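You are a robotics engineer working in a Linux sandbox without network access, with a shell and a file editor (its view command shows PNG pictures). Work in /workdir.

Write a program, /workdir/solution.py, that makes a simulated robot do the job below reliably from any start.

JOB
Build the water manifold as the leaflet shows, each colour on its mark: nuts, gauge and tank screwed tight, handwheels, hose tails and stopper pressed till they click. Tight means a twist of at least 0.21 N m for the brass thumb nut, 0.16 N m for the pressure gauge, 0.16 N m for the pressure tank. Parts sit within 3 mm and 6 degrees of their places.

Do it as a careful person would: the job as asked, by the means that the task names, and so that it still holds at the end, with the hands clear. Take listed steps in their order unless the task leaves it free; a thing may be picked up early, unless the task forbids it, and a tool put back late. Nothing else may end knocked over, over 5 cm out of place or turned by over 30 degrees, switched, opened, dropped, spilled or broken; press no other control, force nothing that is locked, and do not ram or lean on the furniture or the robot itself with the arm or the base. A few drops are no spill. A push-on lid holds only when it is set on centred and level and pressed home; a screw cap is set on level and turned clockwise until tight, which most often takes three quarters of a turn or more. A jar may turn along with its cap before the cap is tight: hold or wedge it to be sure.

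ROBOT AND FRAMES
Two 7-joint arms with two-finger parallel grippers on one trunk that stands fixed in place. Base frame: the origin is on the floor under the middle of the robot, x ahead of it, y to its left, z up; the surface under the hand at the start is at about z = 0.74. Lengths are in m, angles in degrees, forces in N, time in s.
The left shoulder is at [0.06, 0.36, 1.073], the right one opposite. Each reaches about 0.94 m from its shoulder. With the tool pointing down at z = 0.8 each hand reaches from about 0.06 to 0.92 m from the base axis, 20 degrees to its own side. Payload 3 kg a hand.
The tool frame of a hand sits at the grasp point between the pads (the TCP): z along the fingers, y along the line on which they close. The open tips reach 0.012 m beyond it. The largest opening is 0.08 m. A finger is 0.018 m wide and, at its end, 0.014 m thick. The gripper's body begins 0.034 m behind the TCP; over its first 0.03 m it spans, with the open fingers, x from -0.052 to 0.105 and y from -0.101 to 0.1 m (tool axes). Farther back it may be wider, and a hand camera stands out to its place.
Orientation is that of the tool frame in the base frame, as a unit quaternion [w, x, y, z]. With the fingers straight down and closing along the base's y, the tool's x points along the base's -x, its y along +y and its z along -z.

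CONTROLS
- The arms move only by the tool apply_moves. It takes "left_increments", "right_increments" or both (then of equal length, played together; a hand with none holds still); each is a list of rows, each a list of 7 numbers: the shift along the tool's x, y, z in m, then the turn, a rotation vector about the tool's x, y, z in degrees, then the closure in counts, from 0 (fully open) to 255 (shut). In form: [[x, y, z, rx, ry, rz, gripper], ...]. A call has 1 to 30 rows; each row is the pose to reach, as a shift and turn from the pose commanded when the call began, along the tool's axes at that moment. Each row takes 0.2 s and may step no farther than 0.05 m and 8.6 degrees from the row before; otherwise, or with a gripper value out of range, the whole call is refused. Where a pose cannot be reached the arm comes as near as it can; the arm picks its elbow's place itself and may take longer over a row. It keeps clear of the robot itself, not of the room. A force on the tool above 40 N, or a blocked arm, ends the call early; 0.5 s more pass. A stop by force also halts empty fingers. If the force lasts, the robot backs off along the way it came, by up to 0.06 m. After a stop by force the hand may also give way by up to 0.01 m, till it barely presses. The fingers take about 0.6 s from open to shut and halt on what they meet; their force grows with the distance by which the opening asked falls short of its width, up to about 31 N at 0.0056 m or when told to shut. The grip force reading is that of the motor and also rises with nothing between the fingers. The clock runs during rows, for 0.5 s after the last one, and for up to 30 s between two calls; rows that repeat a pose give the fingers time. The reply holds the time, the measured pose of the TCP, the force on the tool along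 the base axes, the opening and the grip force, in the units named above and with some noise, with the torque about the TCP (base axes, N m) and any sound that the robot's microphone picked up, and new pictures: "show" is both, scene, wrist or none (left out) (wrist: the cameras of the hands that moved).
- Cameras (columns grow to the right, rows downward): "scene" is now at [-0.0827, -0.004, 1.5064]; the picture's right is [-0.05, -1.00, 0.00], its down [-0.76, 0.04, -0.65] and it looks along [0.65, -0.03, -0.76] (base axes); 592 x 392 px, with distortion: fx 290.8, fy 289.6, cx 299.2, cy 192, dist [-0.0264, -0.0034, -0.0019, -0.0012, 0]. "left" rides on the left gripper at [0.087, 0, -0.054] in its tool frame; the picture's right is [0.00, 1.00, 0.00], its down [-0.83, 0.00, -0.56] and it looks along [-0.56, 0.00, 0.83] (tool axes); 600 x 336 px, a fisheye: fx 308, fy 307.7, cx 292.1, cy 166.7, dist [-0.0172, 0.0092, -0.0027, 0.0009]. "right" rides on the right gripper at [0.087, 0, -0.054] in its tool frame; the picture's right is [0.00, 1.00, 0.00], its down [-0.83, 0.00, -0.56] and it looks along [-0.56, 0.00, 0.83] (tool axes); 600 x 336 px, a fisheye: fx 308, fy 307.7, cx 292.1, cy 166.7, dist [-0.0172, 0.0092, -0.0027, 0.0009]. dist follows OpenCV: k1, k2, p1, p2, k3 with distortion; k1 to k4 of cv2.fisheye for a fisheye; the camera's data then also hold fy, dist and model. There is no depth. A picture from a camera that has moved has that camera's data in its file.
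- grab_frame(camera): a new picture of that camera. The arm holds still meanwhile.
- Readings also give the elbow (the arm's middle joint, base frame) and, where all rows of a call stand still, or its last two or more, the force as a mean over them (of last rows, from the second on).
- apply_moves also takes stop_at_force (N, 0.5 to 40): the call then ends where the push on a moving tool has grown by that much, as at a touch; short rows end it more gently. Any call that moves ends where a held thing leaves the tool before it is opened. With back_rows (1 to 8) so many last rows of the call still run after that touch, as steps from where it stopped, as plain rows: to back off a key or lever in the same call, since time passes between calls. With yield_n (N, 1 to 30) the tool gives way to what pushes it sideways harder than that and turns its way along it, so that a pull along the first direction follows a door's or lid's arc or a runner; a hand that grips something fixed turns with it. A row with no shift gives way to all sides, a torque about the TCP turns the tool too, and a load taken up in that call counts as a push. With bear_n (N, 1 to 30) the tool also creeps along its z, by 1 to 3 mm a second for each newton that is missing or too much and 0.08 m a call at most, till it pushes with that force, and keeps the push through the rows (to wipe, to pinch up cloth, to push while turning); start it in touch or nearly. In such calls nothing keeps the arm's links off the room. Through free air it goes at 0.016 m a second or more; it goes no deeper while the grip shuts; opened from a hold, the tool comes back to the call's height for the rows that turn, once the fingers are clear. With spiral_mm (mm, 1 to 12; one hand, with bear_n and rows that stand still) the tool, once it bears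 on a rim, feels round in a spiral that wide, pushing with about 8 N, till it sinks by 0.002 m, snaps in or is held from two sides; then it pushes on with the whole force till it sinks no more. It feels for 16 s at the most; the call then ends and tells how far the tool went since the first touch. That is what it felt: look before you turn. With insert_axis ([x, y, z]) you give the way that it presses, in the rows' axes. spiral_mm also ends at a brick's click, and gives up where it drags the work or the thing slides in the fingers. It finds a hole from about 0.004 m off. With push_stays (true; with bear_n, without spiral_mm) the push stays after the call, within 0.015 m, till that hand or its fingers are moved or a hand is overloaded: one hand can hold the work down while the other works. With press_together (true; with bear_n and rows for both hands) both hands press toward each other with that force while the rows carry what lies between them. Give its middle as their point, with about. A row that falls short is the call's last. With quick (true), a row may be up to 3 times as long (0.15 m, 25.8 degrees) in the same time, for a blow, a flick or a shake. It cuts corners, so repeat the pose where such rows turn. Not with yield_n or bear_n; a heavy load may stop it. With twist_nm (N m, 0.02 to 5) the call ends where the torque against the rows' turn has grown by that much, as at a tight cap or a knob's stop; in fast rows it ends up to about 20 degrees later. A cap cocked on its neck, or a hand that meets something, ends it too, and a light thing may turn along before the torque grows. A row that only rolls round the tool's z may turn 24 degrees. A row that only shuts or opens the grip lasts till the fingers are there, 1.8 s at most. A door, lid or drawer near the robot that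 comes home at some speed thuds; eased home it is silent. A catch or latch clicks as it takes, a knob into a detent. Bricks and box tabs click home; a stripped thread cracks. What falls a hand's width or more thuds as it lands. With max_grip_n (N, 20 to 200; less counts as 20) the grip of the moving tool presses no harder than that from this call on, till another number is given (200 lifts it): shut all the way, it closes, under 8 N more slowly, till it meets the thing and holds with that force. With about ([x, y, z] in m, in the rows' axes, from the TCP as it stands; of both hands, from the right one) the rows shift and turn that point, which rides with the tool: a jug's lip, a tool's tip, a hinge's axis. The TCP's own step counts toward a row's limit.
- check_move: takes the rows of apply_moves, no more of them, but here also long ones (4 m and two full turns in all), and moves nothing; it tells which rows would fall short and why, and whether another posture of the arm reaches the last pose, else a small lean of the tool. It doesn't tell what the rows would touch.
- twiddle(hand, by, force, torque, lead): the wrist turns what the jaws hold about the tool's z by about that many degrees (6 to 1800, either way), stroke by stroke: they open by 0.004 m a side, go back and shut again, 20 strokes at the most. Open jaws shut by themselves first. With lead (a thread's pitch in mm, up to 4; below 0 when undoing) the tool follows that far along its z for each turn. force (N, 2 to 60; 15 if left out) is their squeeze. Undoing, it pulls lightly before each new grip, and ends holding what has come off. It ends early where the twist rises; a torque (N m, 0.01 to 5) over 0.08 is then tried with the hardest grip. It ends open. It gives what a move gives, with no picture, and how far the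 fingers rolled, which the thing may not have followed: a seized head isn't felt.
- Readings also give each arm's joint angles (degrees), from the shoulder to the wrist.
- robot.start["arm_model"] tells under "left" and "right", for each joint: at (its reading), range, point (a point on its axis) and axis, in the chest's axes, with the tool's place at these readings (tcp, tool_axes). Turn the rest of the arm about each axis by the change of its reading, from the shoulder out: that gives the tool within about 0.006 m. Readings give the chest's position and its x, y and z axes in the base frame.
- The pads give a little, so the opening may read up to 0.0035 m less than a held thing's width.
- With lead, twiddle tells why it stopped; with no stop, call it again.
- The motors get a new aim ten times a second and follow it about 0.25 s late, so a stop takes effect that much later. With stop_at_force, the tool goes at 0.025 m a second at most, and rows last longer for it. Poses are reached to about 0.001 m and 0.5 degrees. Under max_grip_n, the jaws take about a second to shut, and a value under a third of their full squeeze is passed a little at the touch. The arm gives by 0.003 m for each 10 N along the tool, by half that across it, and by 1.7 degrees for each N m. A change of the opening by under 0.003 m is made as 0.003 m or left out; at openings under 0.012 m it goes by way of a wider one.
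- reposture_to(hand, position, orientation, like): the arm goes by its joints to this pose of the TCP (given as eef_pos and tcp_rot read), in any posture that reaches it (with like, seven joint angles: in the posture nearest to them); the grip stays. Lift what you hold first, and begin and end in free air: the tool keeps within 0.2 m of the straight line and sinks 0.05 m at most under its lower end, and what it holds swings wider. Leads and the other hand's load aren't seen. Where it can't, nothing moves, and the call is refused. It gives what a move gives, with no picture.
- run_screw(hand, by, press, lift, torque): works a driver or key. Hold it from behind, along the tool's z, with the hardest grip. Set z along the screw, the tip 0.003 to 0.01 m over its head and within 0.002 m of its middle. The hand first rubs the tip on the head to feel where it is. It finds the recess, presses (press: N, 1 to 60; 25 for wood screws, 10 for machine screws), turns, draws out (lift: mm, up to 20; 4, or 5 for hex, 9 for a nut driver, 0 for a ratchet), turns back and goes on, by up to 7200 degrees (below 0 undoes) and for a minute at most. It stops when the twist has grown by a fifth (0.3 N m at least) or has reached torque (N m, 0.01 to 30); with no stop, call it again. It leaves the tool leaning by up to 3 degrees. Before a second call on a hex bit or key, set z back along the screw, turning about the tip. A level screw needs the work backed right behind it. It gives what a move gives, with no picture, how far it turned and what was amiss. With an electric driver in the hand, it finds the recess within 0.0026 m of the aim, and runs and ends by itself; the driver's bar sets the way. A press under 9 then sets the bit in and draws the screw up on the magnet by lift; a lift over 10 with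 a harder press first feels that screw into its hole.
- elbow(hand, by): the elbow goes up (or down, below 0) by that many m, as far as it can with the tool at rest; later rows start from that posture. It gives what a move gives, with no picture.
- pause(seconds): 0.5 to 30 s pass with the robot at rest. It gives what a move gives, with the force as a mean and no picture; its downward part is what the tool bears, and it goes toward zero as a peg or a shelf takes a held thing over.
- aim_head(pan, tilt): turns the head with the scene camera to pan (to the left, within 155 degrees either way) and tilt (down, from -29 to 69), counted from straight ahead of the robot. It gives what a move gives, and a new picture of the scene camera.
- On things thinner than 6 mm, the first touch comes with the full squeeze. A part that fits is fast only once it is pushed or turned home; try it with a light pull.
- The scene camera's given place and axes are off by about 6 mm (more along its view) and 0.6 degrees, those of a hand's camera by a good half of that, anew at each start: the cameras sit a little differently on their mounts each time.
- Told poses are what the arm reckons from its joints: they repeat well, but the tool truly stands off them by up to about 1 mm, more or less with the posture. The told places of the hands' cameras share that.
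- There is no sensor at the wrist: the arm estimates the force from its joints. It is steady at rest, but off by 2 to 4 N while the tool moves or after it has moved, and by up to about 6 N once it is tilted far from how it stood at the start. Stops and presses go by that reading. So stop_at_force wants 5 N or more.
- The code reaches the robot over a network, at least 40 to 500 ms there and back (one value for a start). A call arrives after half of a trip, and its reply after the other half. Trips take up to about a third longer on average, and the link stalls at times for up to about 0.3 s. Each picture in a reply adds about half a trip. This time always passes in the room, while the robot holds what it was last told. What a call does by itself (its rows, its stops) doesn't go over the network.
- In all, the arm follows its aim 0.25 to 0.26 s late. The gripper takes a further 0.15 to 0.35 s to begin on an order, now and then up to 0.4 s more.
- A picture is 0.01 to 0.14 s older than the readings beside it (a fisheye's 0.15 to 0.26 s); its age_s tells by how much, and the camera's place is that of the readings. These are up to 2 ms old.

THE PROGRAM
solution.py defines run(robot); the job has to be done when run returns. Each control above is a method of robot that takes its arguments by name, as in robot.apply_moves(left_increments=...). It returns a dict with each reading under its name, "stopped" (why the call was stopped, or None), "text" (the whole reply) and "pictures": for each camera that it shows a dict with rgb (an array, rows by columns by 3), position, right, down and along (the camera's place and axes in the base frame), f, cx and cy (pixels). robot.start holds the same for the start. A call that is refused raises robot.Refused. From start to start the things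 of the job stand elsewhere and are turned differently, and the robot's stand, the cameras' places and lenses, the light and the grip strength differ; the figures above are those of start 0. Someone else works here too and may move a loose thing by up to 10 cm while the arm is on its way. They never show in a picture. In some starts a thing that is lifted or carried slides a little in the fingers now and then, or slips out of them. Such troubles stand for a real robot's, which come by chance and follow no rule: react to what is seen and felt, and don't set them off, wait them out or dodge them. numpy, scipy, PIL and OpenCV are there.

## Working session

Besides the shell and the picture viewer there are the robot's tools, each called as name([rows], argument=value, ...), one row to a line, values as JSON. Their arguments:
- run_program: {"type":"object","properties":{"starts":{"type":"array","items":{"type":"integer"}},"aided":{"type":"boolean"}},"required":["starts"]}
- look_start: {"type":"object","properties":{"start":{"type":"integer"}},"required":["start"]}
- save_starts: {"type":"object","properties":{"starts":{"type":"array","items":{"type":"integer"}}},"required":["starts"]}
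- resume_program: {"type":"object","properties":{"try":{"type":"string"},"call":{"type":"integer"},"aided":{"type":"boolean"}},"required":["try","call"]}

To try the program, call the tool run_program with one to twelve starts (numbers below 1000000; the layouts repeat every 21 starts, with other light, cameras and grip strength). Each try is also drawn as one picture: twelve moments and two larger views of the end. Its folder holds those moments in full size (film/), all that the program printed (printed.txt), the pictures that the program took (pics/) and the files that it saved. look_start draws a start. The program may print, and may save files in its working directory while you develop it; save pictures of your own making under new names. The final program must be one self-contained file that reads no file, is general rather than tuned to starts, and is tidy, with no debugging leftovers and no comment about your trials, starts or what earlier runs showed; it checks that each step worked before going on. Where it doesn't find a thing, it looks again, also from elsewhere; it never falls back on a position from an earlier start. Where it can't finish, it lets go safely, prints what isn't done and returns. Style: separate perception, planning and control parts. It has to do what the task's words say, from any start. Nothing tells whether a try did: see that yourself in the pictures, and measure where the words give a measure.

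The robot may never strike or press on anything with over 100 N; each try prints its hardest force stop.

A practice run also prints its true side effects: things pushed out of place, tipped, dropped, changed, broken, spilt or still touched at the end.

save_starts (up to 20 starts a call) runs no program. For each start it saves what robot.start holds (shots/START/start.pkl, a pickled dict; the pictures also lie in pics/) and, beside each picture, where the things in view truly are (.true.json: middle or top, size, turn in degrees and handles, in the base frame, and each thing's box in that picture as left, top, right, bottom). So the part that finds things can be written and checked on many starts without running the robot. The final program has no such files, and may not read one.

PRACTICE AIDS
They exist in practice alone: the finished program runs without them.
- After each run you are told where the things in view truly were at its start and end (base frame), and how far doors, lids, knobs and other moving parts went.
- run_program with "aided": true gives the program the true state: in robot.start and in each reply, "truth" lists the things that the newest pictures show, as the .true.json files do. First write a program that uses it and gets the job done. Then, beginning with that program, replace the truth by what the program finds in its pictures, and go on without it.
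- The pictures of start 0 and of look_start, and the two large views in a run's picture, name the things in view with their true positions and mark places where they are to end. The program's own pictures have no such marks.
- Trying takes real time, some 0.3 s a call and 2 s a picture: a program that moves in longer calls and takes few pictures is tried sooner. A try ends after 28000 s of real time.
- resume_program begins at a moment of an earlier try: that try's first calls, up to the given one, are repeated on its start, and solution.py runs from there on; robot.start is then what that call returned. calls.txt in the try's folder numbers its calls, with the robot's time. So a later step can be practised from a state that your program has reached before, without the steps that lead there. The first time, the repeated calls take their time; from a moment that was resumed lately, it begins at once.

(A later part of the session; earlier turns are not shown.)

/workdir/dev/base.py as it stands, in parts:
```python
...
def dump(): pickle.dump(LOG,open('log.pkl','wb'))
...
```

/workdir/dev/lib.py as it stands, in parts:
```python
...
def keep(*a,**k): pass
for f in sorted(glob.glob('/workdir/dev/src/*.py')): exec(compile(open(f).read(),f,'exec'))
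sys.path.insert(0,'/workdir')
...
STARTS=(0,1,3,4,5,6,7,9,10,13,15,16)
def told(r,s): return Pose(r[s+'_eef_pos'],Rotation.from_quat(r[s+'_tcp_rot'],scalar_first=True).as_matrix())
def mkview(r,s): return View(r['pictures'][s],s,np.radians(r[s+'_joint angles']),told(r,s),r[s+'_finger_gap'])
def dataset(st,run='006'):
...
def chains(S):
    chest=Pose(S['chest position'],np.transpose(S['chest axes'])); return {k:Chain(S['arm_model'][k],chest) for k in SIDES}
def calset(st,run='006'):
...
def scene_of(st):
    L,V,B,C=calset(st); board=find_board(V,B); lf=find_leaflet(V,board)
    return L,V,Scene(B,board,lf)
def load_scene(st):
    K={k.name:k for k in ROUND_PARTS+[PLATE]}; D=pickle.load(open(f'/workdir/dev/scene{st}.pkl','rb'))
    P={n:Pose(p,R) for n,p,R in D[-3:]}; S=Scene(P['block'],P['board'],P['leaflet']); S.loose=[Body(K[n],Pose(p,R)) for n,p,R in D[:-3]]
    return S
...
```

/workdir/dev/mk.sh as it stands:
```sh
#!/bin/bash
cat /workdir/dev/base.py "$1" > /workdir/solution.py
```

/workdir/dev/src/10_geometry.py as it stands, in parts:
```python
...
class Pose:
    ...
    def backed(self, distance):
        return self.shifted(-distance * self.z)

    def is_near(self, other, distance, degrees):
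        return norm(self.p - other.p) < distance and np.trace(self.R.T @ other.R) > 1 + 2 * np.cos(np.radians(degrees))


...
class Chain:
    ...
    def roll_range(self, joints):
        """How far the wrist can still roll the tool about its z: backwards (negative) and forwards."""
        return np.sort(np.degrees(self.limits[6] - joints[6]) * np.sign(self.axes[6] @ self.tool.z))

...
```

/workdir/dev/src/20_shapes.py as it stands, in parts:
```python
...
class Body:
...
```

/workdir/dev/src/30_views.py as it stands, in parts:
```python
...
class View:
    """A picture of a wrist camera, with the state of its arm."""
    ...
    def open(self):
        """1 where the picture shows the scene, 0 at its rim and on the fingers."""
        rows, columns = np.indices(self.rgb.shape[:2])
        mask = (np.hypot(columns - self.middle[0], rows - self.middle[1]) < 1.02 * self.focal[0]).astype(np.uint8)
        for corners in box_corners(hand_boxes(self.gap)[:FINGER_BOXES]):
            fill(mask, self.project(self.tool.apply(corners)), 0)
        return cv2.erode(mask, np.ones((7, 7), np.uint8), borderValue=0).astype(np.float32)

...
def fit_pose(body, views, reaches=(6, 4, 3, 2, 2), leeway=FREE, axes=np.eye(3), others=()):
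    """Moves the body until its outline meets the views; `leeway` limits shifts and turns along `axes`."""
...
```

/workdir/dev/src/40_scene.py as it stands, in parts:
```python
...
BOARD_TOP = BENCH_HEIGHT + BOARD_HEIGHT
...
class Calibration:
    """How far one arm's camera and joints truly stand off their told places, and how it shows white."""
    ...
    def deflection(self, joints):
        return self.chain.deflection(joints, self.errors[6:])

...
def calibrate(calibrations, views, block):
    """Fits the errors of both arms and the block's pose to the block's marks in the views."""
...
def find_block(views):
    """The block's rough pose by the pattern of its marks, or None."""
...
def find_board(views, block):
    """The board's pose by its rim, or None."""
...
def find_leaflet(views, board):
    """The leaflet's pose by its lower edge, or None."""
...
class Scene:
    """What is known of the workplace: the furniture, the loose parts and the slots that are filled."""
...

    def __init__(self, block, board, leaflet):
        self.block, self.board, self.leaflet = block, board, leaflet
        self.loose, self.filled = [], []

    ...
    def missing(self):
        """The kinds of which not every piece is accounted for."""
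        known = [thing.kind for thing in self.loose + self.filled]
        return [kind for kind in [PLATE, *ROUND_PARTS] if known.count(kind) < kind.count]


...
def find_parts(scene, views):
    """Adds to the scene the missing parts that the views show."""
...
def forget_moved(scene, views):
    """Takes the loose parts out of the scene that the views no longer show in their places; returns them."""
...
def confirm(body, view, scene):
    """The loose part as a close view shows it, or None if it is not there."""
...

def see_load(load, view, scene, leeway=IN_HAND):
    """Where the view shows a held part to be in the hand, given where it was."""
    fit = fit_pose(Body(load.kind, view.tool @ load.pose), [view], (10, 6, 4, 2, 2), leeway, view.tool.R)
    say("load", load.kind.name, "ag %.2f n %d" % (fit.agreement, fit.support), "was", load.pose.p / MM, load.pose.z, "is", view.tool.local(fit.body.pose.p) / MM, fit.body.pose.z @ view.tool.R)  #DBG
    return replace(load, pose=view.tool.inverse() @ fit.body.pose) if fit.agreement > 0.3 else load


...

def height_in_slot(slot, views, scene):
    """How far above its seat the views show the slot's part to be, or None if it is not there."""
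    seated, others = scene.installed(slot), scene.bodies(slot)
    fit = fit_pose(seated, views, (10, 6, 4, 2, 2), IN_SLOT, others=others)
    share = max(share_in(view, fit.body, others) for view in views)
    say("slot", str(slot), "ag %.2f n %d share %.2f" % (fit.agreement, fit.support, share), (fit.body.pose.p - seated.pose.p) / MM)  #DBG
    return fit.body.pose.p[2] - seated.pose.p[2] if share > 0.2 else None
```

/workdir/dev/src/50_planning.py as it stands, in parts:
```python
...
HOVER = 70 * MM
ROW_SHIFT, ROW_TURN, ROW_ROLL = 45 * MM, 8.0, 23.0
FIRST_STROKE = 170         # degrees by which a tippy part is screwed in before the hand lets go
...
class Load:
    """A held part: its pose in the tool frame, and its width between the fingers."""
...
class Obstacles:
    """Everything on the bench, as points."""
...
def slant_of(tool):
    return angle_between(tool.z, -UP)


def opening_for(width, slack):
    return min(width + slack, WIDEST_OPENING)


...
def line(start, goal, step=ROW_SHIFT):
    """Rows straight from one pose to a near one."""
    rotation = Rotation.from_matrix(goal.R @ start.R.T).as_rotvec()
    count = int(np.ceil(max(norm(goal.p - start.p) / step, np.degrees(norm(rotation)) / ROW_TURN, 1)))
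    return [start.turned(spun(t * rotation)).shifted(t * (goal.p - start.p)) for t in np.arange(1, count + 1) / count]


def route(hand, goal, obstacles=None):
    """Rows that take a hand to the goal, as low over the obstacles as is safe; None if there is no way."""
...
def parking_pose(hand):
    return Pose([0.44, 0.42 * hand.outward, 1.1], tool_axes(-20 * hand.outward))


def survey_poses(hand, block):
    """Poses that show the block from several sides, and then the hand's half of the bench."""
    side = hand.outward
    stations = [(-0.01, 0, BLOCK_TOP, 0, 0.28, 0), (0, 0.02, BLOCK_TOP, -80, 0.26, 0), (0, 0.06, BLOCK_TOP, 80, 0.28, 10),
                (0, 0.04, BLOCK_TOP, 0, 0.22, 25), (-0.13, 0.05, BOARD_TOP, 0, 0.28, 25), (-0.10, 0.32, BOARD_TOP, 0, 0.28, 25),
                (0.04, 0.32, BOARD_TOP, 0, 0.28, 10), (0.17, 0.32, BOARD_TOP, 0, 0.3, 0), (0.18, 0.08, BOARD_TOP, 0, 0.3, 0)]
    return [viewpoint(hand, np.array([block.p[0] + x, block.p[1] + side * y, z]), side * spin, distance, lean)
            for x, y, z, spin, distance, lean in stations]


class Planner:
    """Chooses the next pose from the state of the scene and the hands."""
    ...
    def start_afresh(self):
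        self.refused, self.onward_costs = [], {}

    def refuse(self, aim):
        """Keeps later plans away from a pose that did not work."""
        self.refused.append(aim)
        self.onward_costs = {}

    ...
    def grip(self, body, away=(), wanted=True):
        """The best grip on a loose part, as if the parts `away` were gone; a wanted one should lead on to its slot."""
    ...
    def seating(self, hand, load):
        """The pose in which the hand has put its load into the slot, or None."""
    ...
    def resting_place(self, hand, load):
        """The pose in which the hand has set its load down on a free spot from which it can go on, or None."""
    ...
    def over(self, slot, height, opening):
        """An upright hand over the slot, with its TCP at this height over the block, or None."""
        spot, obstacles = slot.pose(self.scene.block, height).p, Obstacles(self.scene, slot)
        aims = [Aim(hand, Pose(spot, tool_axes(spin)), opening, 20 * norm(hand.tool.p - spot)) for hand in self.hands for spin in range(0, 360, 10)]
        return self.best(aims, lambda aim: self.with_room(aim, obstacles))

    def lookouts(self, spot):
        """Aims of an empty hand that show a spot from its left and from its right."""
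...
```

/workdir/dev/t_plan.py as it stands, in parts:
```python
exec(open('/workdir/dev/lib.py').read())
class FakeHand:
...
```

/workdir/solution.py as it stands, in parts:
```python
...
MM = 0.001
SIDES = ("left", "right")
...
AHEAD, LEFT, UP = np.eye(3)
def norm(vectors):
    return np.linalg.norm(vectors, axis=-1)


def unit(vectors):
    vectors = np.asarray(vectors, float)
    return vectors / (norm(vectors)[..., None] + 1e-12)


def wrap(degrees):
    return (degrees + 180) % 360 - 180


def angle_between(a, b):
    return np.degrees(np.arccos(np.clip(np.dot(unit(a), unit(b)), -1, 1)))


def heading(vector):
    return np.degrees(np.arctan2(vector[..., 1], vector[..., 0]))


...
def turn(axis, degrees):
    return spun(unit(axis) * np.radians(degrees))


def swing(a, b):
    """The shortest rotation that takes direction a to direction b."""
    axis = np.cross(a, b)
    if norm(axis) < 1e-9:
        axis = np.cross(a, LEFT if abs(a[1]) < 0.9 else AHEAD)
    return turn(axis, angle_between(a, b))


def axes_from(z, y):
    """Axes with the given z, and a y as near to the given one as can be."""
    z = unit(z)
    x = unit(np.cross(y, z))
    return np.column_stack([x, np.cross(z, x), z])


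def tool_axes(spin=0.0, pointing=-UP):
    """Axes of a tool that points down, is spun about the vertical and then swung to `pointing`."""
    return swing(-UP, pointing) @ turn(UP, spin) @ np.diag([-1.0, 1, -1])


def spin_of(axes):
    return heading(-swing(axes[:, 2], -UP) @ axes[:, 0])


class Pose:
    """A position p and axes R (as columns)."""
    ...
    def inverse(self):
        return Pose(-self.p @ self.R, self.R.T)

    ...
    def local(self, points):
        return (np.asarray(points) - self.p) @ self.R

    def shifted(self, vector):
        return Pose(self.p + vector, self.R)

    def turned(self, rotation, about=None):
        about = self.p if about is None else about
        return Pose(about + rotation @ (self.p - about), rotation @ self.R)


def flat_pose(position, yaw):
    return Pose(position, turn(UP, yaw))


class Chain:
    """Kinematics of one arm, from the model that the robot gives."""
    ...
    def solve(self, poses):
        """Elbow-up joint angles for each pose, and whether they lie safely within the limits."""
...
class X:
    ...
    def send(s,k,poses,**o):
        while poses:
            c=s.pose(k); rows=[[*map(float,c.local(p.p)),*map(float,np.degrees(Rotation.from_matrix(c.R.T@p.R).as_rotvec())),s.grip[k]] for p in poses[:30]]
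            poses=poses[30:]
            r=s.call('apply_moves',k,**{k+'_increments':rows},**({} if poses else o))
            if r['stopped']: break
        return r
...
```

View /workdir/v/a.png

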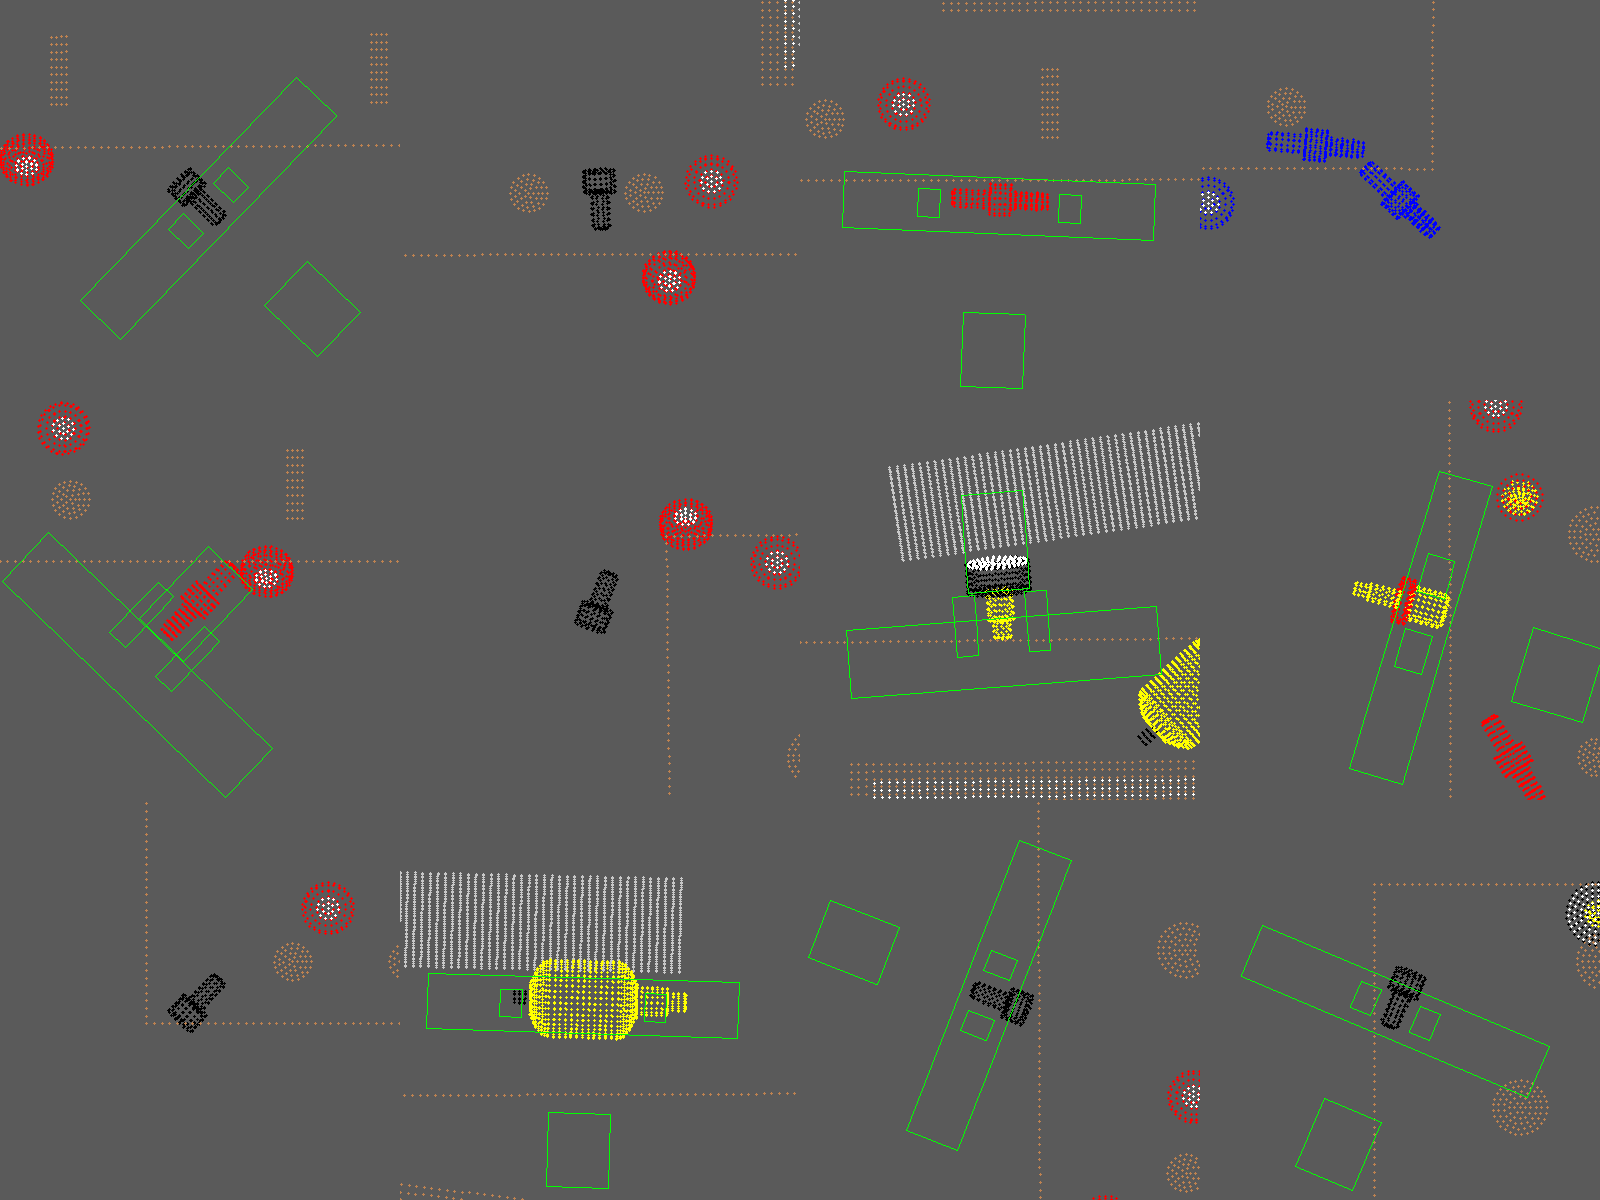

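```bash
cd /workdir; cat > dev/src/60_control.py <<'EOF'


# ======================================================================================
# Control: the hands
# ======================================================================================

class Setback(Exception):
    """An action failed in a way that can be made good. `spot` is where things may have moved."""

    def __init__(self, hand, reason, spot=None):
        super().__init__(reason)
        self.hand, self.spot = hand, spot


class Dropped(Setback):
    """The held part has left the hand."""


class Unfinished(Exception):
    """The job cannot be taken any further."""


class Link:
    """The robot, its newest readings and the number of clicks that it has heard."""

    def __init__(self, robot):
        self.robot, self.reading, self.clicks = robot, robot.start, 0

    def call(self, control, **arguments):
        self.reading = getattr(self.robot, control)(**arguments)
        sounds = [line for line in self.reading["text"].splitlines() if line.startswith("heard")]
        self.clicks += any("snap" in sound or "click" in sound for sound in sounds)
        log_call(control, arguments, self.reading)  #DBG
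        return self.reading["stopped"] or ""


class Hand:
    """One arm with its gripper and camera. Its poses are true ones: the calibration is allowed for."""

    MOST_ROWS = 30

    def __init__(self, side, link):
        start = link.reading
        self.side, self.link, self.load = side, link, None
        self.outward = 1 if side == "left" else -1
        self.chain = Chain(start["arm_model"][side], Pose(start["chest position"], np.transpose(start["chest axes"])))
        self.calibration = Calibration(self.chain)
        self.opening = self.gap
        self.camera = self.told_tool.inverse() @ self.view().told

    def read(self, name):
        return self.link.reading[f"{self.side}_{name}"]

    @property
    def joints(self):
        return np.radians(self.read("joint angles"))

    @property
    def gap(self):
        return self.read("finger_gap")

    @property
    def told_tool(self):
        return Pose(self.read("eef_pos"), Rotation.from_quat(np.roll(self.read("tcp_rot"), -1)).as_matrix())

    @property
    def tool(self):
        return self.calibration.deflection(self.joints) @ self.told_tool

    @property
    def held(self):
        return Body(self.load.kind, self.tool @ self.load.pose)

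    def view(self):
        return View(self.link.reading["pictures"][self.side], self.side, self.joints, self.told_tool, self.gap).calibrate(self.calibration)

    def rows(self, origin, poses):
        rows, previous = [], np.zeros(3)
        for pose in poses:
            rotation = np.degrees(Rotation.from_matrix(origin.R.T @ pose.R).as_rotvec())
            previous = min(rotation, rotation - 360 * unit(rotation), key=lambda vector: norm(vector - previous))
            rows.append([*origin.local(pose.p).tolist(), *previous.tolist(), int(round(255 * (1 - self.opening / WIDEST_OPENING)))])
        return {f"{self.side}_increments": rows}

    def can_follow(self, poses):
        rows = self.rows(self.tool, poses[::-(len(poses) // self.MOST_ROWS + 1)][::-1])
        reply = self.link.robot.check_move(**rows)
        log_check(rows, reply)  #DBG
        return not any("fall short" in key for key in reply)

    def follow(self, poses, show="none", **options):
        """Plays the poses as rows; returns why the robot stopped early, if it did."""
        origin, stopped = self.tool, ""
        while poses and not stopped:
            batch, poses = poses[:self.MOST_ROWS], poses[self.MOST_ROWS:]
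            stopped = self.link.call("apply_moves", **self.rows(origin, batch), show="none" if poses else show, **options)
            origin = batch[-1]
        if self.load and ("left the tool" in stopped or self.gap < 4 * MM):
            lost, self.load = self.held, None
            raise Dropped(self, f"the {lost.kind.name} slipped out of the hand", lost.centre)
        return stopped

    def go(self, poses, **options):
        if self.follow(poses, **options) or not self.tool.is_near(poses[-1], 5 * MM, 3):
            raise Setback(self, "the arm did not get to its pose", self.tool.p)

    def look(self, poses=()):
        """Goes along the poses and takes a picture at rest."""
        poses = list(poses) or [self.tool]
        self.go(poses + poses[-1:] * 2, show="wrist")
        return self.view()

    def settle(self, goal):
        for _ in range(2):
            if not self.tool.is_near(goal, 0.4 * MM, 0.15):
                self.go(line(self.tool, goal) + [goal])

    def feel(self, goal, force, step):
        """Moves towards the goal until something pushes back with this force; tells whether it did."""
        return bool(self.follow(line(self.tool, goal, step), stop_at_force=force))

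    def feel_for_hole(self):
        self.follow([self.tool] * 2, bear_n=12, spiral_mm=4, insert_axis=(-UP @ self.tool.R).tolist())

    def set_opening(self, opening, **options):
        self.opening = opening
        self.follow([self.tool] * 2, **options)

    def take(self, aim):
        """Shuts on a part at the aim, which the pads centre between them."""
        self.set_opening(0, max_grip_n=200)
        if not -5 * MM < self.gap - aim.load.width < 3 * MM:
            self.set_opening(aim.opening)
            raise Setback(self, f"the fingers missed the {aim.load.kind.name}", aim.tool.p)
        self.load = replace(aim.load, pose=aim.load.pose.shifted(self.tool.local(aim.tool.p) * [1, 0, 1]))

    def let_go(self, opening, distance):
        self.load, self.opening = None, opening
        self.go([self.tool] * 2 + line(self.tool, self.tool.backed(distance), 20 * MM))

    def roll(self, degrees, opening, **options):
        """Sets the fingers, then rolls the tool about its z; returns how far it rolled."""
        start, before, self.opening = self.tool, self.joints, opening
        angles = np.linspace(0, degrees, int(np.ceil(abs(degrees) / ROW_ROLL)) + 1)
        stopped = self.follow([start] + [start.turned(turn(start.z, angle)) for angle in angles], **options)
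        return self.chain.roll_range(before)[1] - self.chain.roll_range(self.joints)[1] if stopped else degrees

    def tighten(self, torque, pitch):
        """Turns what lies between the fingers clockwise; tells whether its twist rose to the torque."""
        stopped = self.link.call("twiddle", hand=self.side, by=180, force=25, torque=torque, lead=pitch / MM)
        self.opening = self.gap
        return "rose to the torque" in stopped


# ======================================================================================
# Control: the job
# ======================================================================================

class Assembler:
    """Takes each part through the actions that its state calls for, and makes setbacks good."""

    MOST_ACTIONS, MOST_SURVEYS = 24, 4

    def __init__(self, robot):
        self.link = Link(robot)
        self.hands = [Hand(side, self.link) for side in SIDES]
        self.scene = self.planner = self.aim = None
        self.done, self.turned, self.clicks_before, self.surveys = [], {}, 0, 0

    def build(self):
        self.survey()
        for slot in SLOTS:
            if slot not in self.done:  #DBG
                checkpoint(self, slot)  #DBG
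            if slot not in self.done:
                self.install(slot)

    def install(self, slot):
        self.planner.start_afresh()
        for _ in range(self.MOST_ACTIONS):
            try:
                if slot not in self.scene.filled:
                    self.advance(slot)
                elif self.finish(slot):
                    self.done.append(slot)
                    return
            except Setback as setback:
                self.recover(setback)
        raise Unfinished(f"the {slot} did not go home")

    def advance(self, slot):
        hand = next((hand for hand in self.hands if hand.load), None)
        if hand is None:
            self.fetch(slot.kind)
        elif hand.load.kind is slot.kind and (aim := self.planner.seating(hand, hand.load)):
            self.seat(aim, slot)
        elif hand.load.kind is slot.kind and (aims := self.planner.hand_over(hand, hand.load)):
            self.hand_over(*aims)
        else:
            self.set_down(hand)

    def recover(self, setback):
        say("SETBACK", setback)  #DBG
        hand = setback.hand
        if self.aim and not isinstance(setback, Dropped):
            self.planner.refuse(self.aim)
        self.aim = None
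        try:
            hand.follow(line(hand.tool, hand.tool.shifted(0.05 * UP) if hand.load else hand.tool.backed(0.05), 15 * MM))
            if setback.spot is not None:
                self.search(setback.spot)
        except Setback as second:
            say("SETBACK in recovery", second)  #DBG
            if isinstance(second, Dropped):
                self.recover(second)

    # ---- Moving about

    def travel(self, hand, goal, alone=True, then=()):
        """The rows to a goal, checked with the robot; the other hand first makes room unless both are needed."""
        if alone:
            self.park(self.hands[1 - self.hands.index(hand)])
        poses = route(hand, goal, self.scene and Obstacles(self.scene))
        if poses is None or not hand.can_follow([*poses, *then]):
            raise Setback(hand, "the arm cannot get there")
        return poses

    def park(self, hand):
        goal = parking_pose(hand)
        if not hand.tool.is_near(goal, 0.02, 10):
            hand.go(self.travel(hand, goal, alone=False))

    def hover(self, aim, goal):
        """Takes the hand to a pose short of its aim and returns its view from there."""
        self.aim = aim
        say("aim", describe(aim))  #DBG
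        view = aim.hand.look(self.travel(aim.hand, goal, then=[aim.tool]))
        keep(self, view, aim)  #DBG
        return view

    # ---- Looking

    def views_from(self, hand, poses):
        views = []
        for pose in poses:
            try:
                views.append(hand.look(self.travel(hand, pose)))
            except Setback as setback:
                say("SETBACK in looking", setback)  #DBG
                if isinstance(setback, Dropped):
                    raise
        return views

    def survey(self):
        """Looks over the whole bench and finds everything anew; the first time it also calibrates the cameras."""
        while self.surveys < self.MOST_SURVEYS:
            overviews = [view for hand in self.hands for view in self.views_from(hand, [overview_pose(hand, self.surveys)])]
            self.surveys += 1
            block = find_block(overviews)
            if block is None:
                continue
            views = [view for hand in self.hands[::-1] for view in self.views_from(hand, survey_poses(hand, block))]
            if self.take_in(views, block):
                return
        raise Unfinished("the bench does not show what is needed")

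    def take_in(self, views, block):
        close = [view for view in views if norm(view.pose.p - block.p) < 0.36]
        if self.scene:
            fit = fit_marks(self.scene, block, close, FLAT)
        else:
            fit = calibrate({hand.side: hand.calibration for hand in self.hands}, close, block)
        say("survey agreement", round(fit.agreement, 2), fit.body.pose.p, heading(fit.body.pose.x))  #DBG
        views = [view.calibrate(self.hands[SIDES.index(view.side)].calibration) for view in views]
        block = fit.body.pose
        board = fit.agreement > 0.5 and find_board(views, block)
        leaflet = board and find_leaflet(views, board)
        if not leaflet:
            return False
        self.scene = Scene(block, board, leaflet, self.scene.filled if self.scene else [])
        self.planner = Planner(self.scene, self.hands)
        find_parts(self.scene, views)
        keep_survey(self, views)  #DBG
        return True

    def search(self, spot):
        """Looks round a spot from two sides and brings the scene up to date."""
        spot = np.r_[spot[:2], BOARD_TOP]
        views = [view for aim in self.planner.lookouts(spot) for view in self.views_from(aim.hand, [aim.tool])]
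        if views:
            if not follow_block(self.scene, views) and norm(spot - self.scene.block.p) < 0.2:
                return self.survey()
            forget_moved(self.scene, views)
            find_parts(self.scene, views)
            keep_survey(self, views)  #DBG

    # ---- Handling

    def fetch(self, kind):
        aim = self.planner.fetch(kind)
        if aim is None:
            return self.survey()
        hand, wanted = aim.hand, aim.body.kind is kind
        hand.opening = aim.opening
        view = self.hover(aim, aim.tool.backed(HOVER))
        body = confirm(aim.body, view, self.scene)
        self.scene.loose.remove(aim.body)
        if body is None:
            self.aim = None
            raise Setback(hand, f"the {aim.body.kind.name} has moved", aim.body.centre)
        self.scene.loose.append(body)
        if moved := forget_moved(self.scene, [view]):
            self.aim = None
            raise Setback(hand, f"the {moved[0].kind.name} has moved", moved[0].centre)
        if aim := self.planner.grip(body, wanted=wanted):
            self.pick_up(aim)

    def pick_up(self, aim):
        self.aim, hand = aim, aim.hand
        say("pick", describe(aim))  #DBG
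        hand.opening = aim.opening
        hand.go(self.travel(hand, aim.tool.backed(HOVER), then=[aim.tool]) + [aim.tool.backed(0.045)] * 2)
        self.reach_in(aim)
        self.scene.loose.remove(aim.body)
        hand.go(line(hand.tool, hand.tool.shifted(0.03 * UP), 8 * MM))

    @staticmethod
    def reach_in(aim):
        hand = aim.hand
        if not hand.feel(aim.tool, 9, 5 * MM):
            hand.settle(aim.tool)
        elif not hand.tool.is_near(aim.tool, 3 * MM, 3):
            raise Setback(hand, "the hand met something", aim.tool.p)
        hand.take(aim)

    def hand_over(self, give, take):
        giver, taker = give.hand, take.hand
        views = [self.hover(give, give.tool)]
        self.aim, taker.opening = take, take.opening
        views.append(taker.look(self.travel(taker, take.tool.backed(HOVER), alone=False, then=[take.tool])))
        keep(self, views[-1], take)  #DBG
        giver.load = see_load(giver.load, views)
        take = replace(take, tool=giver.held.pose @ take.load.pose.inverse())
        taker.go(line(taker.tool, take.tool.backed(0.05)) + [take.tool.backed(0.05)])
        self.reach_in(take)
        giver.let_go(give.opening, HOVER)

    def set_down(self, hand):
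        aim = self.planner.resting_place(hand, hand.load)
        if aim is None:
            raise Unfinished(f"there is no free place for the {hand.load.kind.name}")
        hand.load = see_load(hand.load, [self.hover(aim, aim.tool.shifted(0.03 * UP))])
        goal = aim.body.pose @ hand.load.pose.inverse()
        hand.go(line(hand.tool, goal.shifted(0.012 * UP)))
        hand.feel(goal.shifted(-8 * MM * UP), 5, 1.5 * MM)
        self.scene.loose.append(hand.held)
        hand.let_go(aim.opening, 0.05)

    def seat(self, aim, slot):
        hand, kind = aim.hand, slot.kind
        self.clicks_before, self.turned[slot] = self.link.clicks, 0
        view = self.hover(aim, aim.tool.shifted((kind.touch - kind.entered + 15 * MM) * UP))
        for attempt in range(3):
            self.line_up(hand, slot, view)
            hand.feel(self.holding(hand, slot, kind.entered - 6 * MM), 7, 2 * MM)
            if not self.has_entered(hand, slot):
                keep(self, hand.look(), aim)  #DBG
                hand.feel_for_hole()
            if self.has_entered(hand, slot) and (not kind.is_tippy or self.start_thread(hand, slot)):
                self.scene.filled.append(slot)
                return hand.let_go(aim.opening, 0.035)
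            view = hand.look(line(hand.tool, hand.tool.shifted((self.height_of(hand, slot) < kind.touch + 20 * MM) * 0.012 * UP)))
        raise Setback(hand, f"the {kind.name} did not go in")

    def line_up(self, hand, slot, view):
        """Brings the held part just over its slot, by where the view shows the two."""
        for _ in range(3):
            hand.load = see_load(hand.load, [view])
            if not follow_block(self.scene, [view], [hand.held]):
                self.aim = None
                raise Setback(hand, "the block has moved", self.scene.block.p)
            goal = self.holding(hand, slot, slot.kind.touch + 4 * MM)
            if hand.tool.is_near(goal.shifted((hand.tool.p[2] - goal.p[2]) * UP), 3 * MM, 0.3 if slot.kind is PLATE else 3):
                break
            view = hand.look(line(hand.tool, goal.shifted(4 * MM * UP)))
            keep(self, view, self.aim)  #DBG
        hand.settle(goal)

    def holding(self, hand, slot, height):
        """The pose of the hand that holds its part upright over the slot, with the foot at this height."""
        place, part = slot.pose(self.scene.block, height), hand.held.pose
        if slot.kind is PLATE:
            axes = place.R @ turn(UP, 180 * (part.x @ place.x < 0))
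        else:
            axes = swing(part.z, UP) @ part.R
        return Pose(place.p, axes) @ hand.load.pose.inverse()

    def height_of(self, hand, slot):
        return hand.held.pose.p[2] - self.scene.block.p[2]

    def has_entered(self, hand, slot):
        kind = slot.kind
        say("height %.1f entered %.1f off" % (self.height_of(hand, slot) / MM, kind.entered / MM), (hand.held.pose.p - slot.pose(self.scene.block, 0).p)[:2] / MM)  #DBG
        return self.height_of(hand, slot) < kind.entered + np.clip((kind.touch - kind.entered) / 2, 1.5 * MM, 4 * MM)

    def start_thread(self, hand, slot):
        """Screws the held part in by a first stroke; tells whether it then holds against a light pull."""
        start, axis = hand.tool, hand.held.pose.p
        hand.follow([start.turned(turn(-UP, angle), axis).shifted(-(0.7 * MM + slot.kind.pitch * angle / 360) * UP)
                     for angle in np.linspace(0, FIRST_STROKE, int(FIRST_STROKE / ROW_TURN) + 2)[1:]], twist_nm=TWIST_GUARD)
        self.turned[slot] = FIRST_STROKE
        rest = hand.tool
        holds = hand.feel(rest.shifted(5 * MM * UP), 5, MM)
        if holds:
            hand.go([rest])
        return holds

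    # ---- Making fast

    def finish(self, slot):
        """Presses or screws home a part that is in its slot; tells whether it then sits as it should."""
        kind = slot.kind
        height, width, _ = kind.grips[0] if kind.turns else (0, 0, 0)
        tcp, opening = (height + 2) * MM, opening_for(width * MM, 10 * MM)
        if not kind.turns:
            tcp, opening = kind.length + FINGER_REACH, 0
        aim = self.planner.over(slot, kind.seated + tcp, opening)
        if aim is None:
            raise Unfinished(f"no hand gets at the {slot}")
        aim.hand.opening = opening
        proud = self.inspect(slot, self.hover(aim, aim.tool.backed(0.05)))
        if kind.turns:
            tight = self.screw(aim.hand, slot, tcp, opening)
            return self.inspect(slot, aim.hand.look(line(aim.hand.tool, aim.hand.tool.backed(0.05)))) < SEAT_TOLERANCE and tight
        if kind.clicks:
            return self.press(aim.hand, slot, tcp, (34, 38))
        return proud < SEAT_TOLERANCE or self.press(aim.hand, slot, tcp, (14,))

    def inspect(self, slot, view):
        """How far the part stands proud of its seat; a part that is not there is looked for."""
        follow_block(self.scene, [view])
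        proud = height_in_slot(slot, [view], self.scene)
        keep(self, view, self.aim)  #DBG
        if proud is None:
            self.scene.filled.remove(slot)
            raise Setback(self.aim.hand, f"the {slot.kind.name} is not in its place", slot.pose(self.scene.block, 0).p)
        return proud

    def press(self, hand, slot, tcp, forces):
        """Presses with the shut fingertips until the part clicks; tells whether it did or else feels seated."""
        seat = Pose(slot.pose(self.scene.block, slot.kind.seated + tcp).p, hand.tool.R)
        hand.go(line(hand.tool, seat.backed(0.014)))
        hand.feel(seat.backed(-4 * MM), 6, 2 * MM)
        say("press from %.1f" % ((hand.tool.p[2] - seat.p[2]) / MM))  #DBG
        for force in forces:
            if self.link.clicks == self.clicks_before or not slot.kind.clicks:
                hand.feel(seat.backed(-0.016), force, MM)
                say("press to %.1f" % ((hand.tool.p[2] - seat.p[2]) / MM), self.link.clicks - self.clicks_before)  #DBG
        proud = hand.tool.p[2] - seat.p[2]
        hand.go(line(hand.tool, seat.backed(0.025)))
        return self.link.clicks > self.clicks_before or proud < (0.5 * MM if slot.kind.clicks else SEAT_TOLERANCE)

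    def screw(self, hand, slot, tcp, opening):
        """Runs the part down its thread in long strokes, then tightens it; tells whether it took the torque."""
        kind = slot.kind
        while True:
            to_go = 360 * kind.turns - 60 - self.turned[slot]
            hand.roll(hand.chain.roll_range(hand.joints)[0], opening)
            height = max(kind.entered - kind.pitch * self.turned[slot] / 360, kind.seated)
            goal = Pose(slot.pose(self.scene.block, height + tcp).p, tool_axes(spin_of(hand.tool.R)))
            if not hand.tool.is_near(goal, 5 * MM, 5):
                hand.go(line(hand.tool, goal.backed(0.03)))
                if hand.feel(goal, 9, 5 * MM):
                    raise Setback(hand, f"the fingers met the {kind.name}")
            hand.settle(goal)
            if to_go < 30:
                break
            stroke = min(to_go, hand.chain.roll_range(hand.joints)[1])
            rolled = hand.roll(stroke, 0, twist_nm=TWIST_GUARD, max_grip_n=20)
            self.turned[slot] += rolled if rolled == stroke else to_go
        return any(hand.tighten(kind.torque + margin, kind.pitch) for margin in (0.06, 0.06, 0.06, 0.04, 0.02))

    # ---- Leaving

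    def leave(self):
        """Puts down what is still held and takes both hands clear of the work."""
        for hand in self.hands:
            for action in (self.set_down, self.park) if hand.load else (self.park,):
                try:
                    action(hand)
                except (Setback, Unfinished) as trouble:
                    print(f"The {hand.side} hand could not get clear: {trouble}.")


SEAT_TOLERANCE, TWIST_GUARD = 2.5 * MM, 0.35


def run(robot):
    assembler = Assembler(robot)
    assembler = resume(assembler, robot)  #DBG
    try:
        assembler.build()
    except (Unfinished, Setback, robot.Refused) as trouble:
        print(f"Stopped: {trouble}.")
    assembler.leave()
    left = [str(slot) for slot in SLOTS if slot not in assembler.done]
    print("Not done: " + "; ".join(left) + "." if left else "The manifold is built.")
EOF
cat > dev/debug.py <<'EOF'

# ---- development only
import pickle, time, io, os, traceback
T0 = time.time()
NOW = [0.0, 0]
np.set_printoptions(precision=2, suppress=True, linewidth=220)
def say(*a):
    with open('log.txt', 'a') as f: print('%4d %5.0f' % (NOW[1], NOW[0]), *a, file=f)
SKIP = ('left_', 'right_', 'time_s', 'chest', 'head pan', 'left joints allow', 'right joints allow', 'stops so far', '{', 'stopped', 'truth')
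TRUTH = [None]
def log_call(control, a, r):
    NOW[0] = r['time_s']; NOW[1] += 1
    if r.get('truth'): TRUTH[0] = r['truth']
    k = a.get('hand') or ('left' if 'left_increments' in a else 'right')
    ex = [l[:160] for l in r['text'].split('\n') if l and not l.startswith(SKIP)]
    opts = {x: y for x, y in a.items() if 'incr' not in x and x not in ('show', 'hand', 'insert_axis')}
    R = Rotation.from_quat(np.roll(r[k + '_tcp_rot'], -1)).as_matrix()
    with open('calls.log', 'a') as f:
        print(NOW[1], r['time_s'], round(time.time() - T0), k[0], control, len(a.get(k + '_increments', [])), opts, r[k + '_eef_pos'], 'spin %.1f tilt %.1f' % (spin_of(R), angle_between(R[:, 2], -UP)), 'gap', r[k + '_finger_gap'], 'F', r[k + '_wrist_force'], 'T', r[k + '_wrist_torque'], 'q', r[k + '_joint angles'], 'elb', r[k + '_elbow'], (r['stopped'] or '')[:140], ex, file=f)
    if ex or (r['stopped'] and 'as much as was asked' not in r['stopped']): say('   >', control, opts, (r['stopped'] or '')[:140], ex)
def log_check(rows, r):
    NOW[1] += 1
    if any('fall short' in k for k in r): say('   check:', r['text'][:400].replace('\n', ' | '))
def describe(a):
    return '%s %s (%.3f %.3f %.3f) spin %.0f tilt %.0f open %.0f cost %.0f' % (a.hand.side[0].upper(), a.body.kind.name + ' t%.0f y%.0f' % (a.body.tilt, heading(a.body.pose.z)) if a.body else '', *a.tool.p, spin_of(a.tool.R), slant_of(a.tool), a.opening * 1000, a.cost)
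def _table():
    t = {'c:' + k: v for k, v in globals().items() if isinstance(v, type) and v.__module__ == Pose.__module__}
    t.update({'k:' + k.name: k for k in ROUND_PARTS + [PLATE, MARKS, BLOCK]}); t.update({'s:%d' % i: s for i, s in enumerate(SLOTS)}); return t
class _P(pickle.Pickler):
    def persistent_id(s, o):
        if hasattr(o, 'apply_moves') and not isinstance(o, type): return 'robot'
        return s.ids.get(id(o))
    def reducer_override(s, o):
        if isinstance(o, (View, Body)):
            return (object.__new__, (type(o),), {k: v for k, v in o.__dict__.items() if k not in ('odds', 'shades', 'open', 'skin')})
        return NotImplemented
def dumps(o, f):
    p = _P(f, 4); p.ids = {id(v): k for k, v in _table().items()}; p.dump(o)
def loads(f, robot=None):
    u = type('U', (pickle.Unpickler,), {'persistent_load': lambda s, i: robot if i == 'robot' else _table()[i]})(f); return u.load()
def _lean(scene):
    s = Scene(scene.block, scene.board, scene.leaflet, list(scene.filled)); s.loose = [Body(b.kind, b.pose) for b in scene.loose]; return s
def keep(job, view, aim):
    with open('views.pkl', 'ab') as f:
        dumps(dict(call=NOW[1], where=traceback.extract_stack(limit=3)[0].name + '/' + traceback.extract_stack(limit=2)[0].name, view=view, scene=_lean(job.scene), loads={h.side: h.load for h in job.hands}, tools={h.side: h.tool for h in job.hands}, tool=aim and aim.tool, body=aim and aim.body, truth=TRUTH[0]), f)
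def keep_survey(job, views):
    say('scene:', ' | '.join('%s %s t%.0f y%.0f' % (b.kind.name, (b.centre * 1000).round().astype(int), b.tilt, heading(b.pose.z)) for b in job.scene.loose), 'MISSING', [k.name for k in job.scene.missing()])
    with open('views.pkl', 'ab') as f: dumps(dict(call=NOW[1], where='survey', views=views, scene=_lean(job.scene), truth=TRUTH[0]), f)
def checkpoint(job, slot):
    say('=====', slot, 'real %.0f' % (time.time() - T0))
    reading = job.link.reading; job.link.reading = None
    with open('ckpt_%d.pkl' % NOW[1], 'wb') as f: dumps((job, NOW[1]), f)
    job.link.reading = reading
    if STOP_AT and STOP_AT in slot.kind.name: raise Unfinished('stop')
def resume(job, robot):
    if not RESUME: return job
    with open(RESUME, 'rb') as f: job, NOW[1] = loads(f, robot)
    job.link.reading = robot.start; job.build = lambda: [(checkpoint(job, s), job.install(s)) for s in SLOTS if s not in job.done]
    return job
EOF
cat > dev/build.py <<'EOF'
"""build.py dev [resume=path] [stop=name] [extra=file] | release"""
import sys,glob,re
opts=dict(a.split('=') for a in sys.argv[2:])
src=''.join(open(f).read() for f in sorted(glob.glob('/workdir/dev/src/*.py')))
if sys.argv[1]=='release':
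    src='\n'.join(l for l in src.split('\n') if not l.endswith('#DBG'))
else:
    src+=open('/workdir/dev/debug.py').read()+'RESUME, STOP_AT = %r, %r\n'%(opts.get('resume'),opts.get('stop'))
    if 'resume' in opts: src=src.replace('    assembler = Assembler(robot)\n','    assembler = None\n')
    if 'extra' in opts: src+=open(opts['extra']).read()
compile(src,'solution.py','exec'); open(opts.get('out','/workdir/solution.py'),'w').write(src); print(len(src.split('\n')),'lines')
EOF
python3 - <<'EOF'
p='/workdir/dev/src/40_scene.py'; s=open(p).read()
s=s.replace('''    def __init__(self, block, board, leaflet):
        self.block, self.board, self.leaflet = block, board, leaflet
        self.loose, self.filled = [], []''','''    def __init__(self, block, board, leaflet, filled):
        self.block, self.board, self.leaflet = block, board, leaflet
        self.filled, self.loose = filled, []''')
a=s.index('def see_load'); b=s.index('def height_in_slot')
s=s[:a]+'''def see_load(load, views):
    """Where the views show a held part to be in the hand; the first view is the holder's own."""
    tool = views[0].tool
    fit = fit_pose(Body(load.kind, tool @ load.pose), views, (10, 6, 4, 2, 2), IN_HAND, tool.R)
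    say("load", load.kind.name, "ag %.2f n %d" % (fit.agreement, fit.support), "was", load.pose.p / MM, load.pose.z, "is", tool.local(fit.body.pose.p) / MM, fit.body.pose.z @ tool.R)  #DBG
    return replace(load, pose=tool.inverse() @ fit.body.pose) if fit.agreement > 0.3 else load


def fit_marks(scene, block, views, leeway, held=()):
    """The block's marks fitted to the views, leaving out what the parts hide of them."""
    fitted = [Body(slot.kind.installed, slot.pose(block, slot.kind.seated)) for slot in scene.filled]
    return fit_pose(Body(MARKS, block), views, (8, 5, 3, 2, 2), leeway, others=[*held, *fitted])


def follow_block(scene, views, held=()):
    """Brings the block's pose up to date; tells whether the views show its marks about where they were."""
    fit = fit_marks(scene, scene.block, views, NUDGED, held)
    say("block ag %.2f n %d" % (fit.agreement, fit.support), (fit.body.pose.p - scene.block.p) / MM, round(wrap(heading(fit.body.pose.x) - heading(scene.block.x)), 2))  #DBG
    if fit.agreement > 0.4:
        scene.block = fit.body.pose
    return fit.agreement > 0.4


'''+s[b:]
open(p,'w').write(s)
p='/workdir/dev/src/50_planning.py'; s=open(p).read()
s=s.replace('''def survey_poses(''','''def overview_pose(hand, attempt):
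    return Pose([0.4 + 0.05 * (attempt % 2), (0.15 - 0.1 * (attempt % 3)) * hand.outward, 1.06], tool_axes())


def survey_poses(''')
open(p,'w').write(s)
p='/workdir/dev/lib.py'; s=open(p).read()
s=s.replace("Scene(B,board,lf)","Scene(B,board,lf,[])").replace("P['leaflet']);","P['leaflet'],[]);")
open(p,'w').write(s)
EOF
cat > dev/e3.py <<'EOF'

def run(robot):
    job=Assembler(robot); L,R=job.hands
    def to(h,p,spin,pointing=-UP,move=True):
        goal=Pose(p,tool_axes(spin,pointing)) if not isinstance(p,Pose) else p
        poses=route(h,goal); ok=h.can_follow(poses)
        say('to',h.side,goal.p,round(spin_of(goal.R)),'ok' if ok else 'NO','model',h.chain.solve([goal])[1],np.degrees(h.chain.solve([goal])[0][0]).round())
        if ok and move:
            st=h.follow(poses); say('      at',h.tool.p,'q',h.read('joint angles'),'elbow',h.read('elbow'),st)
        return ok
    for h in (L,R): to(h,parking_pose(h),0)
    for h in (L,R):
        s=h.outward
        for p,spin in (((0.36,0.36*s,0.83),0),((0.33,0.36*s,0.83),0),((0.30,0.36*s,0.83),0),((0.30,0.36*s,0.76),0),((0.27,0.36*s,0.76),0),((0.27,0.36*s,0.83),-60*s),((0.24,0.36*s,0.80),0),((0.36,0.30*s,0.85),0),((0.27,0.25*s,0.77),0),((0.26,0.15*s,0.77),0),((0.26,0.0,0.77),0),((0.40,0.2*s,0.95),0)):
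            to(h,p,spin)
        to(h,parking_pose(h),0)
    for h,o in ((R,L),(L,R)):
        s=o.outward
        to(o,(0.42,0.44*s,1.3),0)
        for p,spin in (((0.38,0.0,0.9),30*s),((0.33,0.25*s,0.85),60*s),((0.28,0.36*s,0.83),60*s),((0.28,0.36*s,0.76),137*s),((0.28,0.36*s,0.76),0),((0.3,0.42*s,0.77),60*s),((0.38,0.0,0.95),0)):
            to(h,p,spin)
        to(h,parking_pose(h),0); to(o,parking_pose(o),0)
    S=Scene(flat_pose([0.62,-0.18,0.799],-89),flat_pose([0.6,-0.18,0.749],-89),flat_pose([0.84,-0.24,0.74],-82)@Pose(R=turn(AHEAD,62)),[]); P=Planner(S,job.hands)
    for g,kind,h,slant,flip in ((L,NUT,2,180,1),(R,NUT,2,180,1),(R,TAILS[BLUE],12,110,1),(R,TAILS[BLUE],12,110,-1),(L,STOPPER,11,79,1),(L,STOPPER,11,79,-1),(L,STOPPER,11,130,1),(R,TAILS[BLUE],12,70,1),(R,TAILS[BLUE],12,70,-1)):
        load=Load(kind,Pose([0,0,h*MM],axes_from(turn(LEFT,-slant)@-UP,flip*LEFT)).inverse(),0.0286 if kind is NUT else 0.0116)
        m=P.hand_over(g,load); say('HANDOVER',g.side,kind.name,slant,flip,m and [describe(a) for a in m])
        if m:
            g.opening=m[0].opening; m[1].hand.opening=m[1].opening
            if to(g,m[0].tool,0) and to(m[1].hand,m[1].tool.backed(HOVER),0):
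                t=m[1].hand; say('   check in',t.can_follow(line(t.tool,m[1].tool)),'feel',t.feel(m[1].tool,9,5*MM),(t.tool.p-m[1].tool.p)/MM); t.follow([t.tool]*2,show='both'); g.follow(line(g.tool,g.tool.backed(HOVER)))
            to(g,parking_pose(g),0); to(m[1].hand,parking_pose(m[1].hand),0)
EOF
python3 dev/build.py dev extra=dev/e3.py
```

```text
2050 lines
```

run_program(starts=[9], aided=true)

```text
start 9: the program ran to its end; ended at 326 s after 166 calls; force stops 0; side effects: none; picture: runs/012_start9/film.png
truly, at the start (base frame, m): manifold block middle [0.612, -0.177, 0.789], turned -89.0 degrees; valve cartridge middle [0.589, -0.501, 0.779], turned -106.0 degrees; valve cartridge middle [0.502, -0.592, 0.779], turned -138.0 degrees; valve cartridge middle [0.638, 0.098, 0.779], turned 106.0 degrees; valve cartridge middle [0.493, 0.145, 0.779], turned -176.0 degrees; keeper plate middle [0.482, -0.178, 0.759], turned -89.0 degrees; valve handwheel middle [0.445, -0.504, 0.756], turned -122.0 degrees; hose tail middle [0.465, -0.363, 0.759], turned -15.0 degrees; valve handwheel middle [0.754, -0.531, 0.756], turned 110.0 degrees; hose tail middle [0.644, -0.566, 0.759], turned -40.0 degrees; valve handwheel middle [0.74, 0.173, 0.756], turned -107.0 degrees; hose tail middle [0.573, 0.062, 0.759], turned 148.0 degrees; valve handwheel middle [0.765, 0.232, 0.753], turned -157.0 degrees; blanking stopper middle [0.715, 0.288, 0.749], turned -128.0 degrees; brass thumb nut middle [0.544, 0.273, 0.748], turned -53.0 degrees; brass thumb nut middle [0.572, -0.592, 0.757], turned 168.0 degrees
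truly, at the end (base frame, m): manifold block middle [0.612, -0.177, 0.789], turned -89.0 degrees; valve cartridge middle [0.589, -0.501, 0.779], turned -106.0 degrees; valve cartridge middle [0.502, -0.592, 0.779], turned -138.0 degrees; valve cartridge middle [0.638, 0.098, 0.779], turned 106.0 degrees; valve cartridge middle [0.496, 0.177, 0.765], turned 175.0 degrees; keeper plate middle [0.482, -0.178, 0.759], turned -89.0 degrees; valve handwheel middle [0.445, -0.504, 0.756], turned -122.0 degrees; hose tail middle [0.465, -0.363, 0.759], turned -15.0 degrees; valve handwheel middle [0.754, -0.531, 0.756], turned 110.0 degrees; hose tail middle [0.644, -0.566, 0.759], turned -40.0 degrees; valve handwheel middle [0.74, 0.173, 0.756], turned -107.0 degrees; hose tail middle [0.573, 0.062, 0.759], turned 148.0 degrees; valve handwheel middle [0.765, 0.232, 0.753], turned -157.0 degrees; blanking stopper middle [0.715, 0.288, 0.749], turned -128.0 degrees; brass thumb nut middle [0.544, 0.273, 0.748], turned -53.0 degrees; brass thumb nut middle [0.572, -0.592, 0.757], turned 168.0 degrees
```

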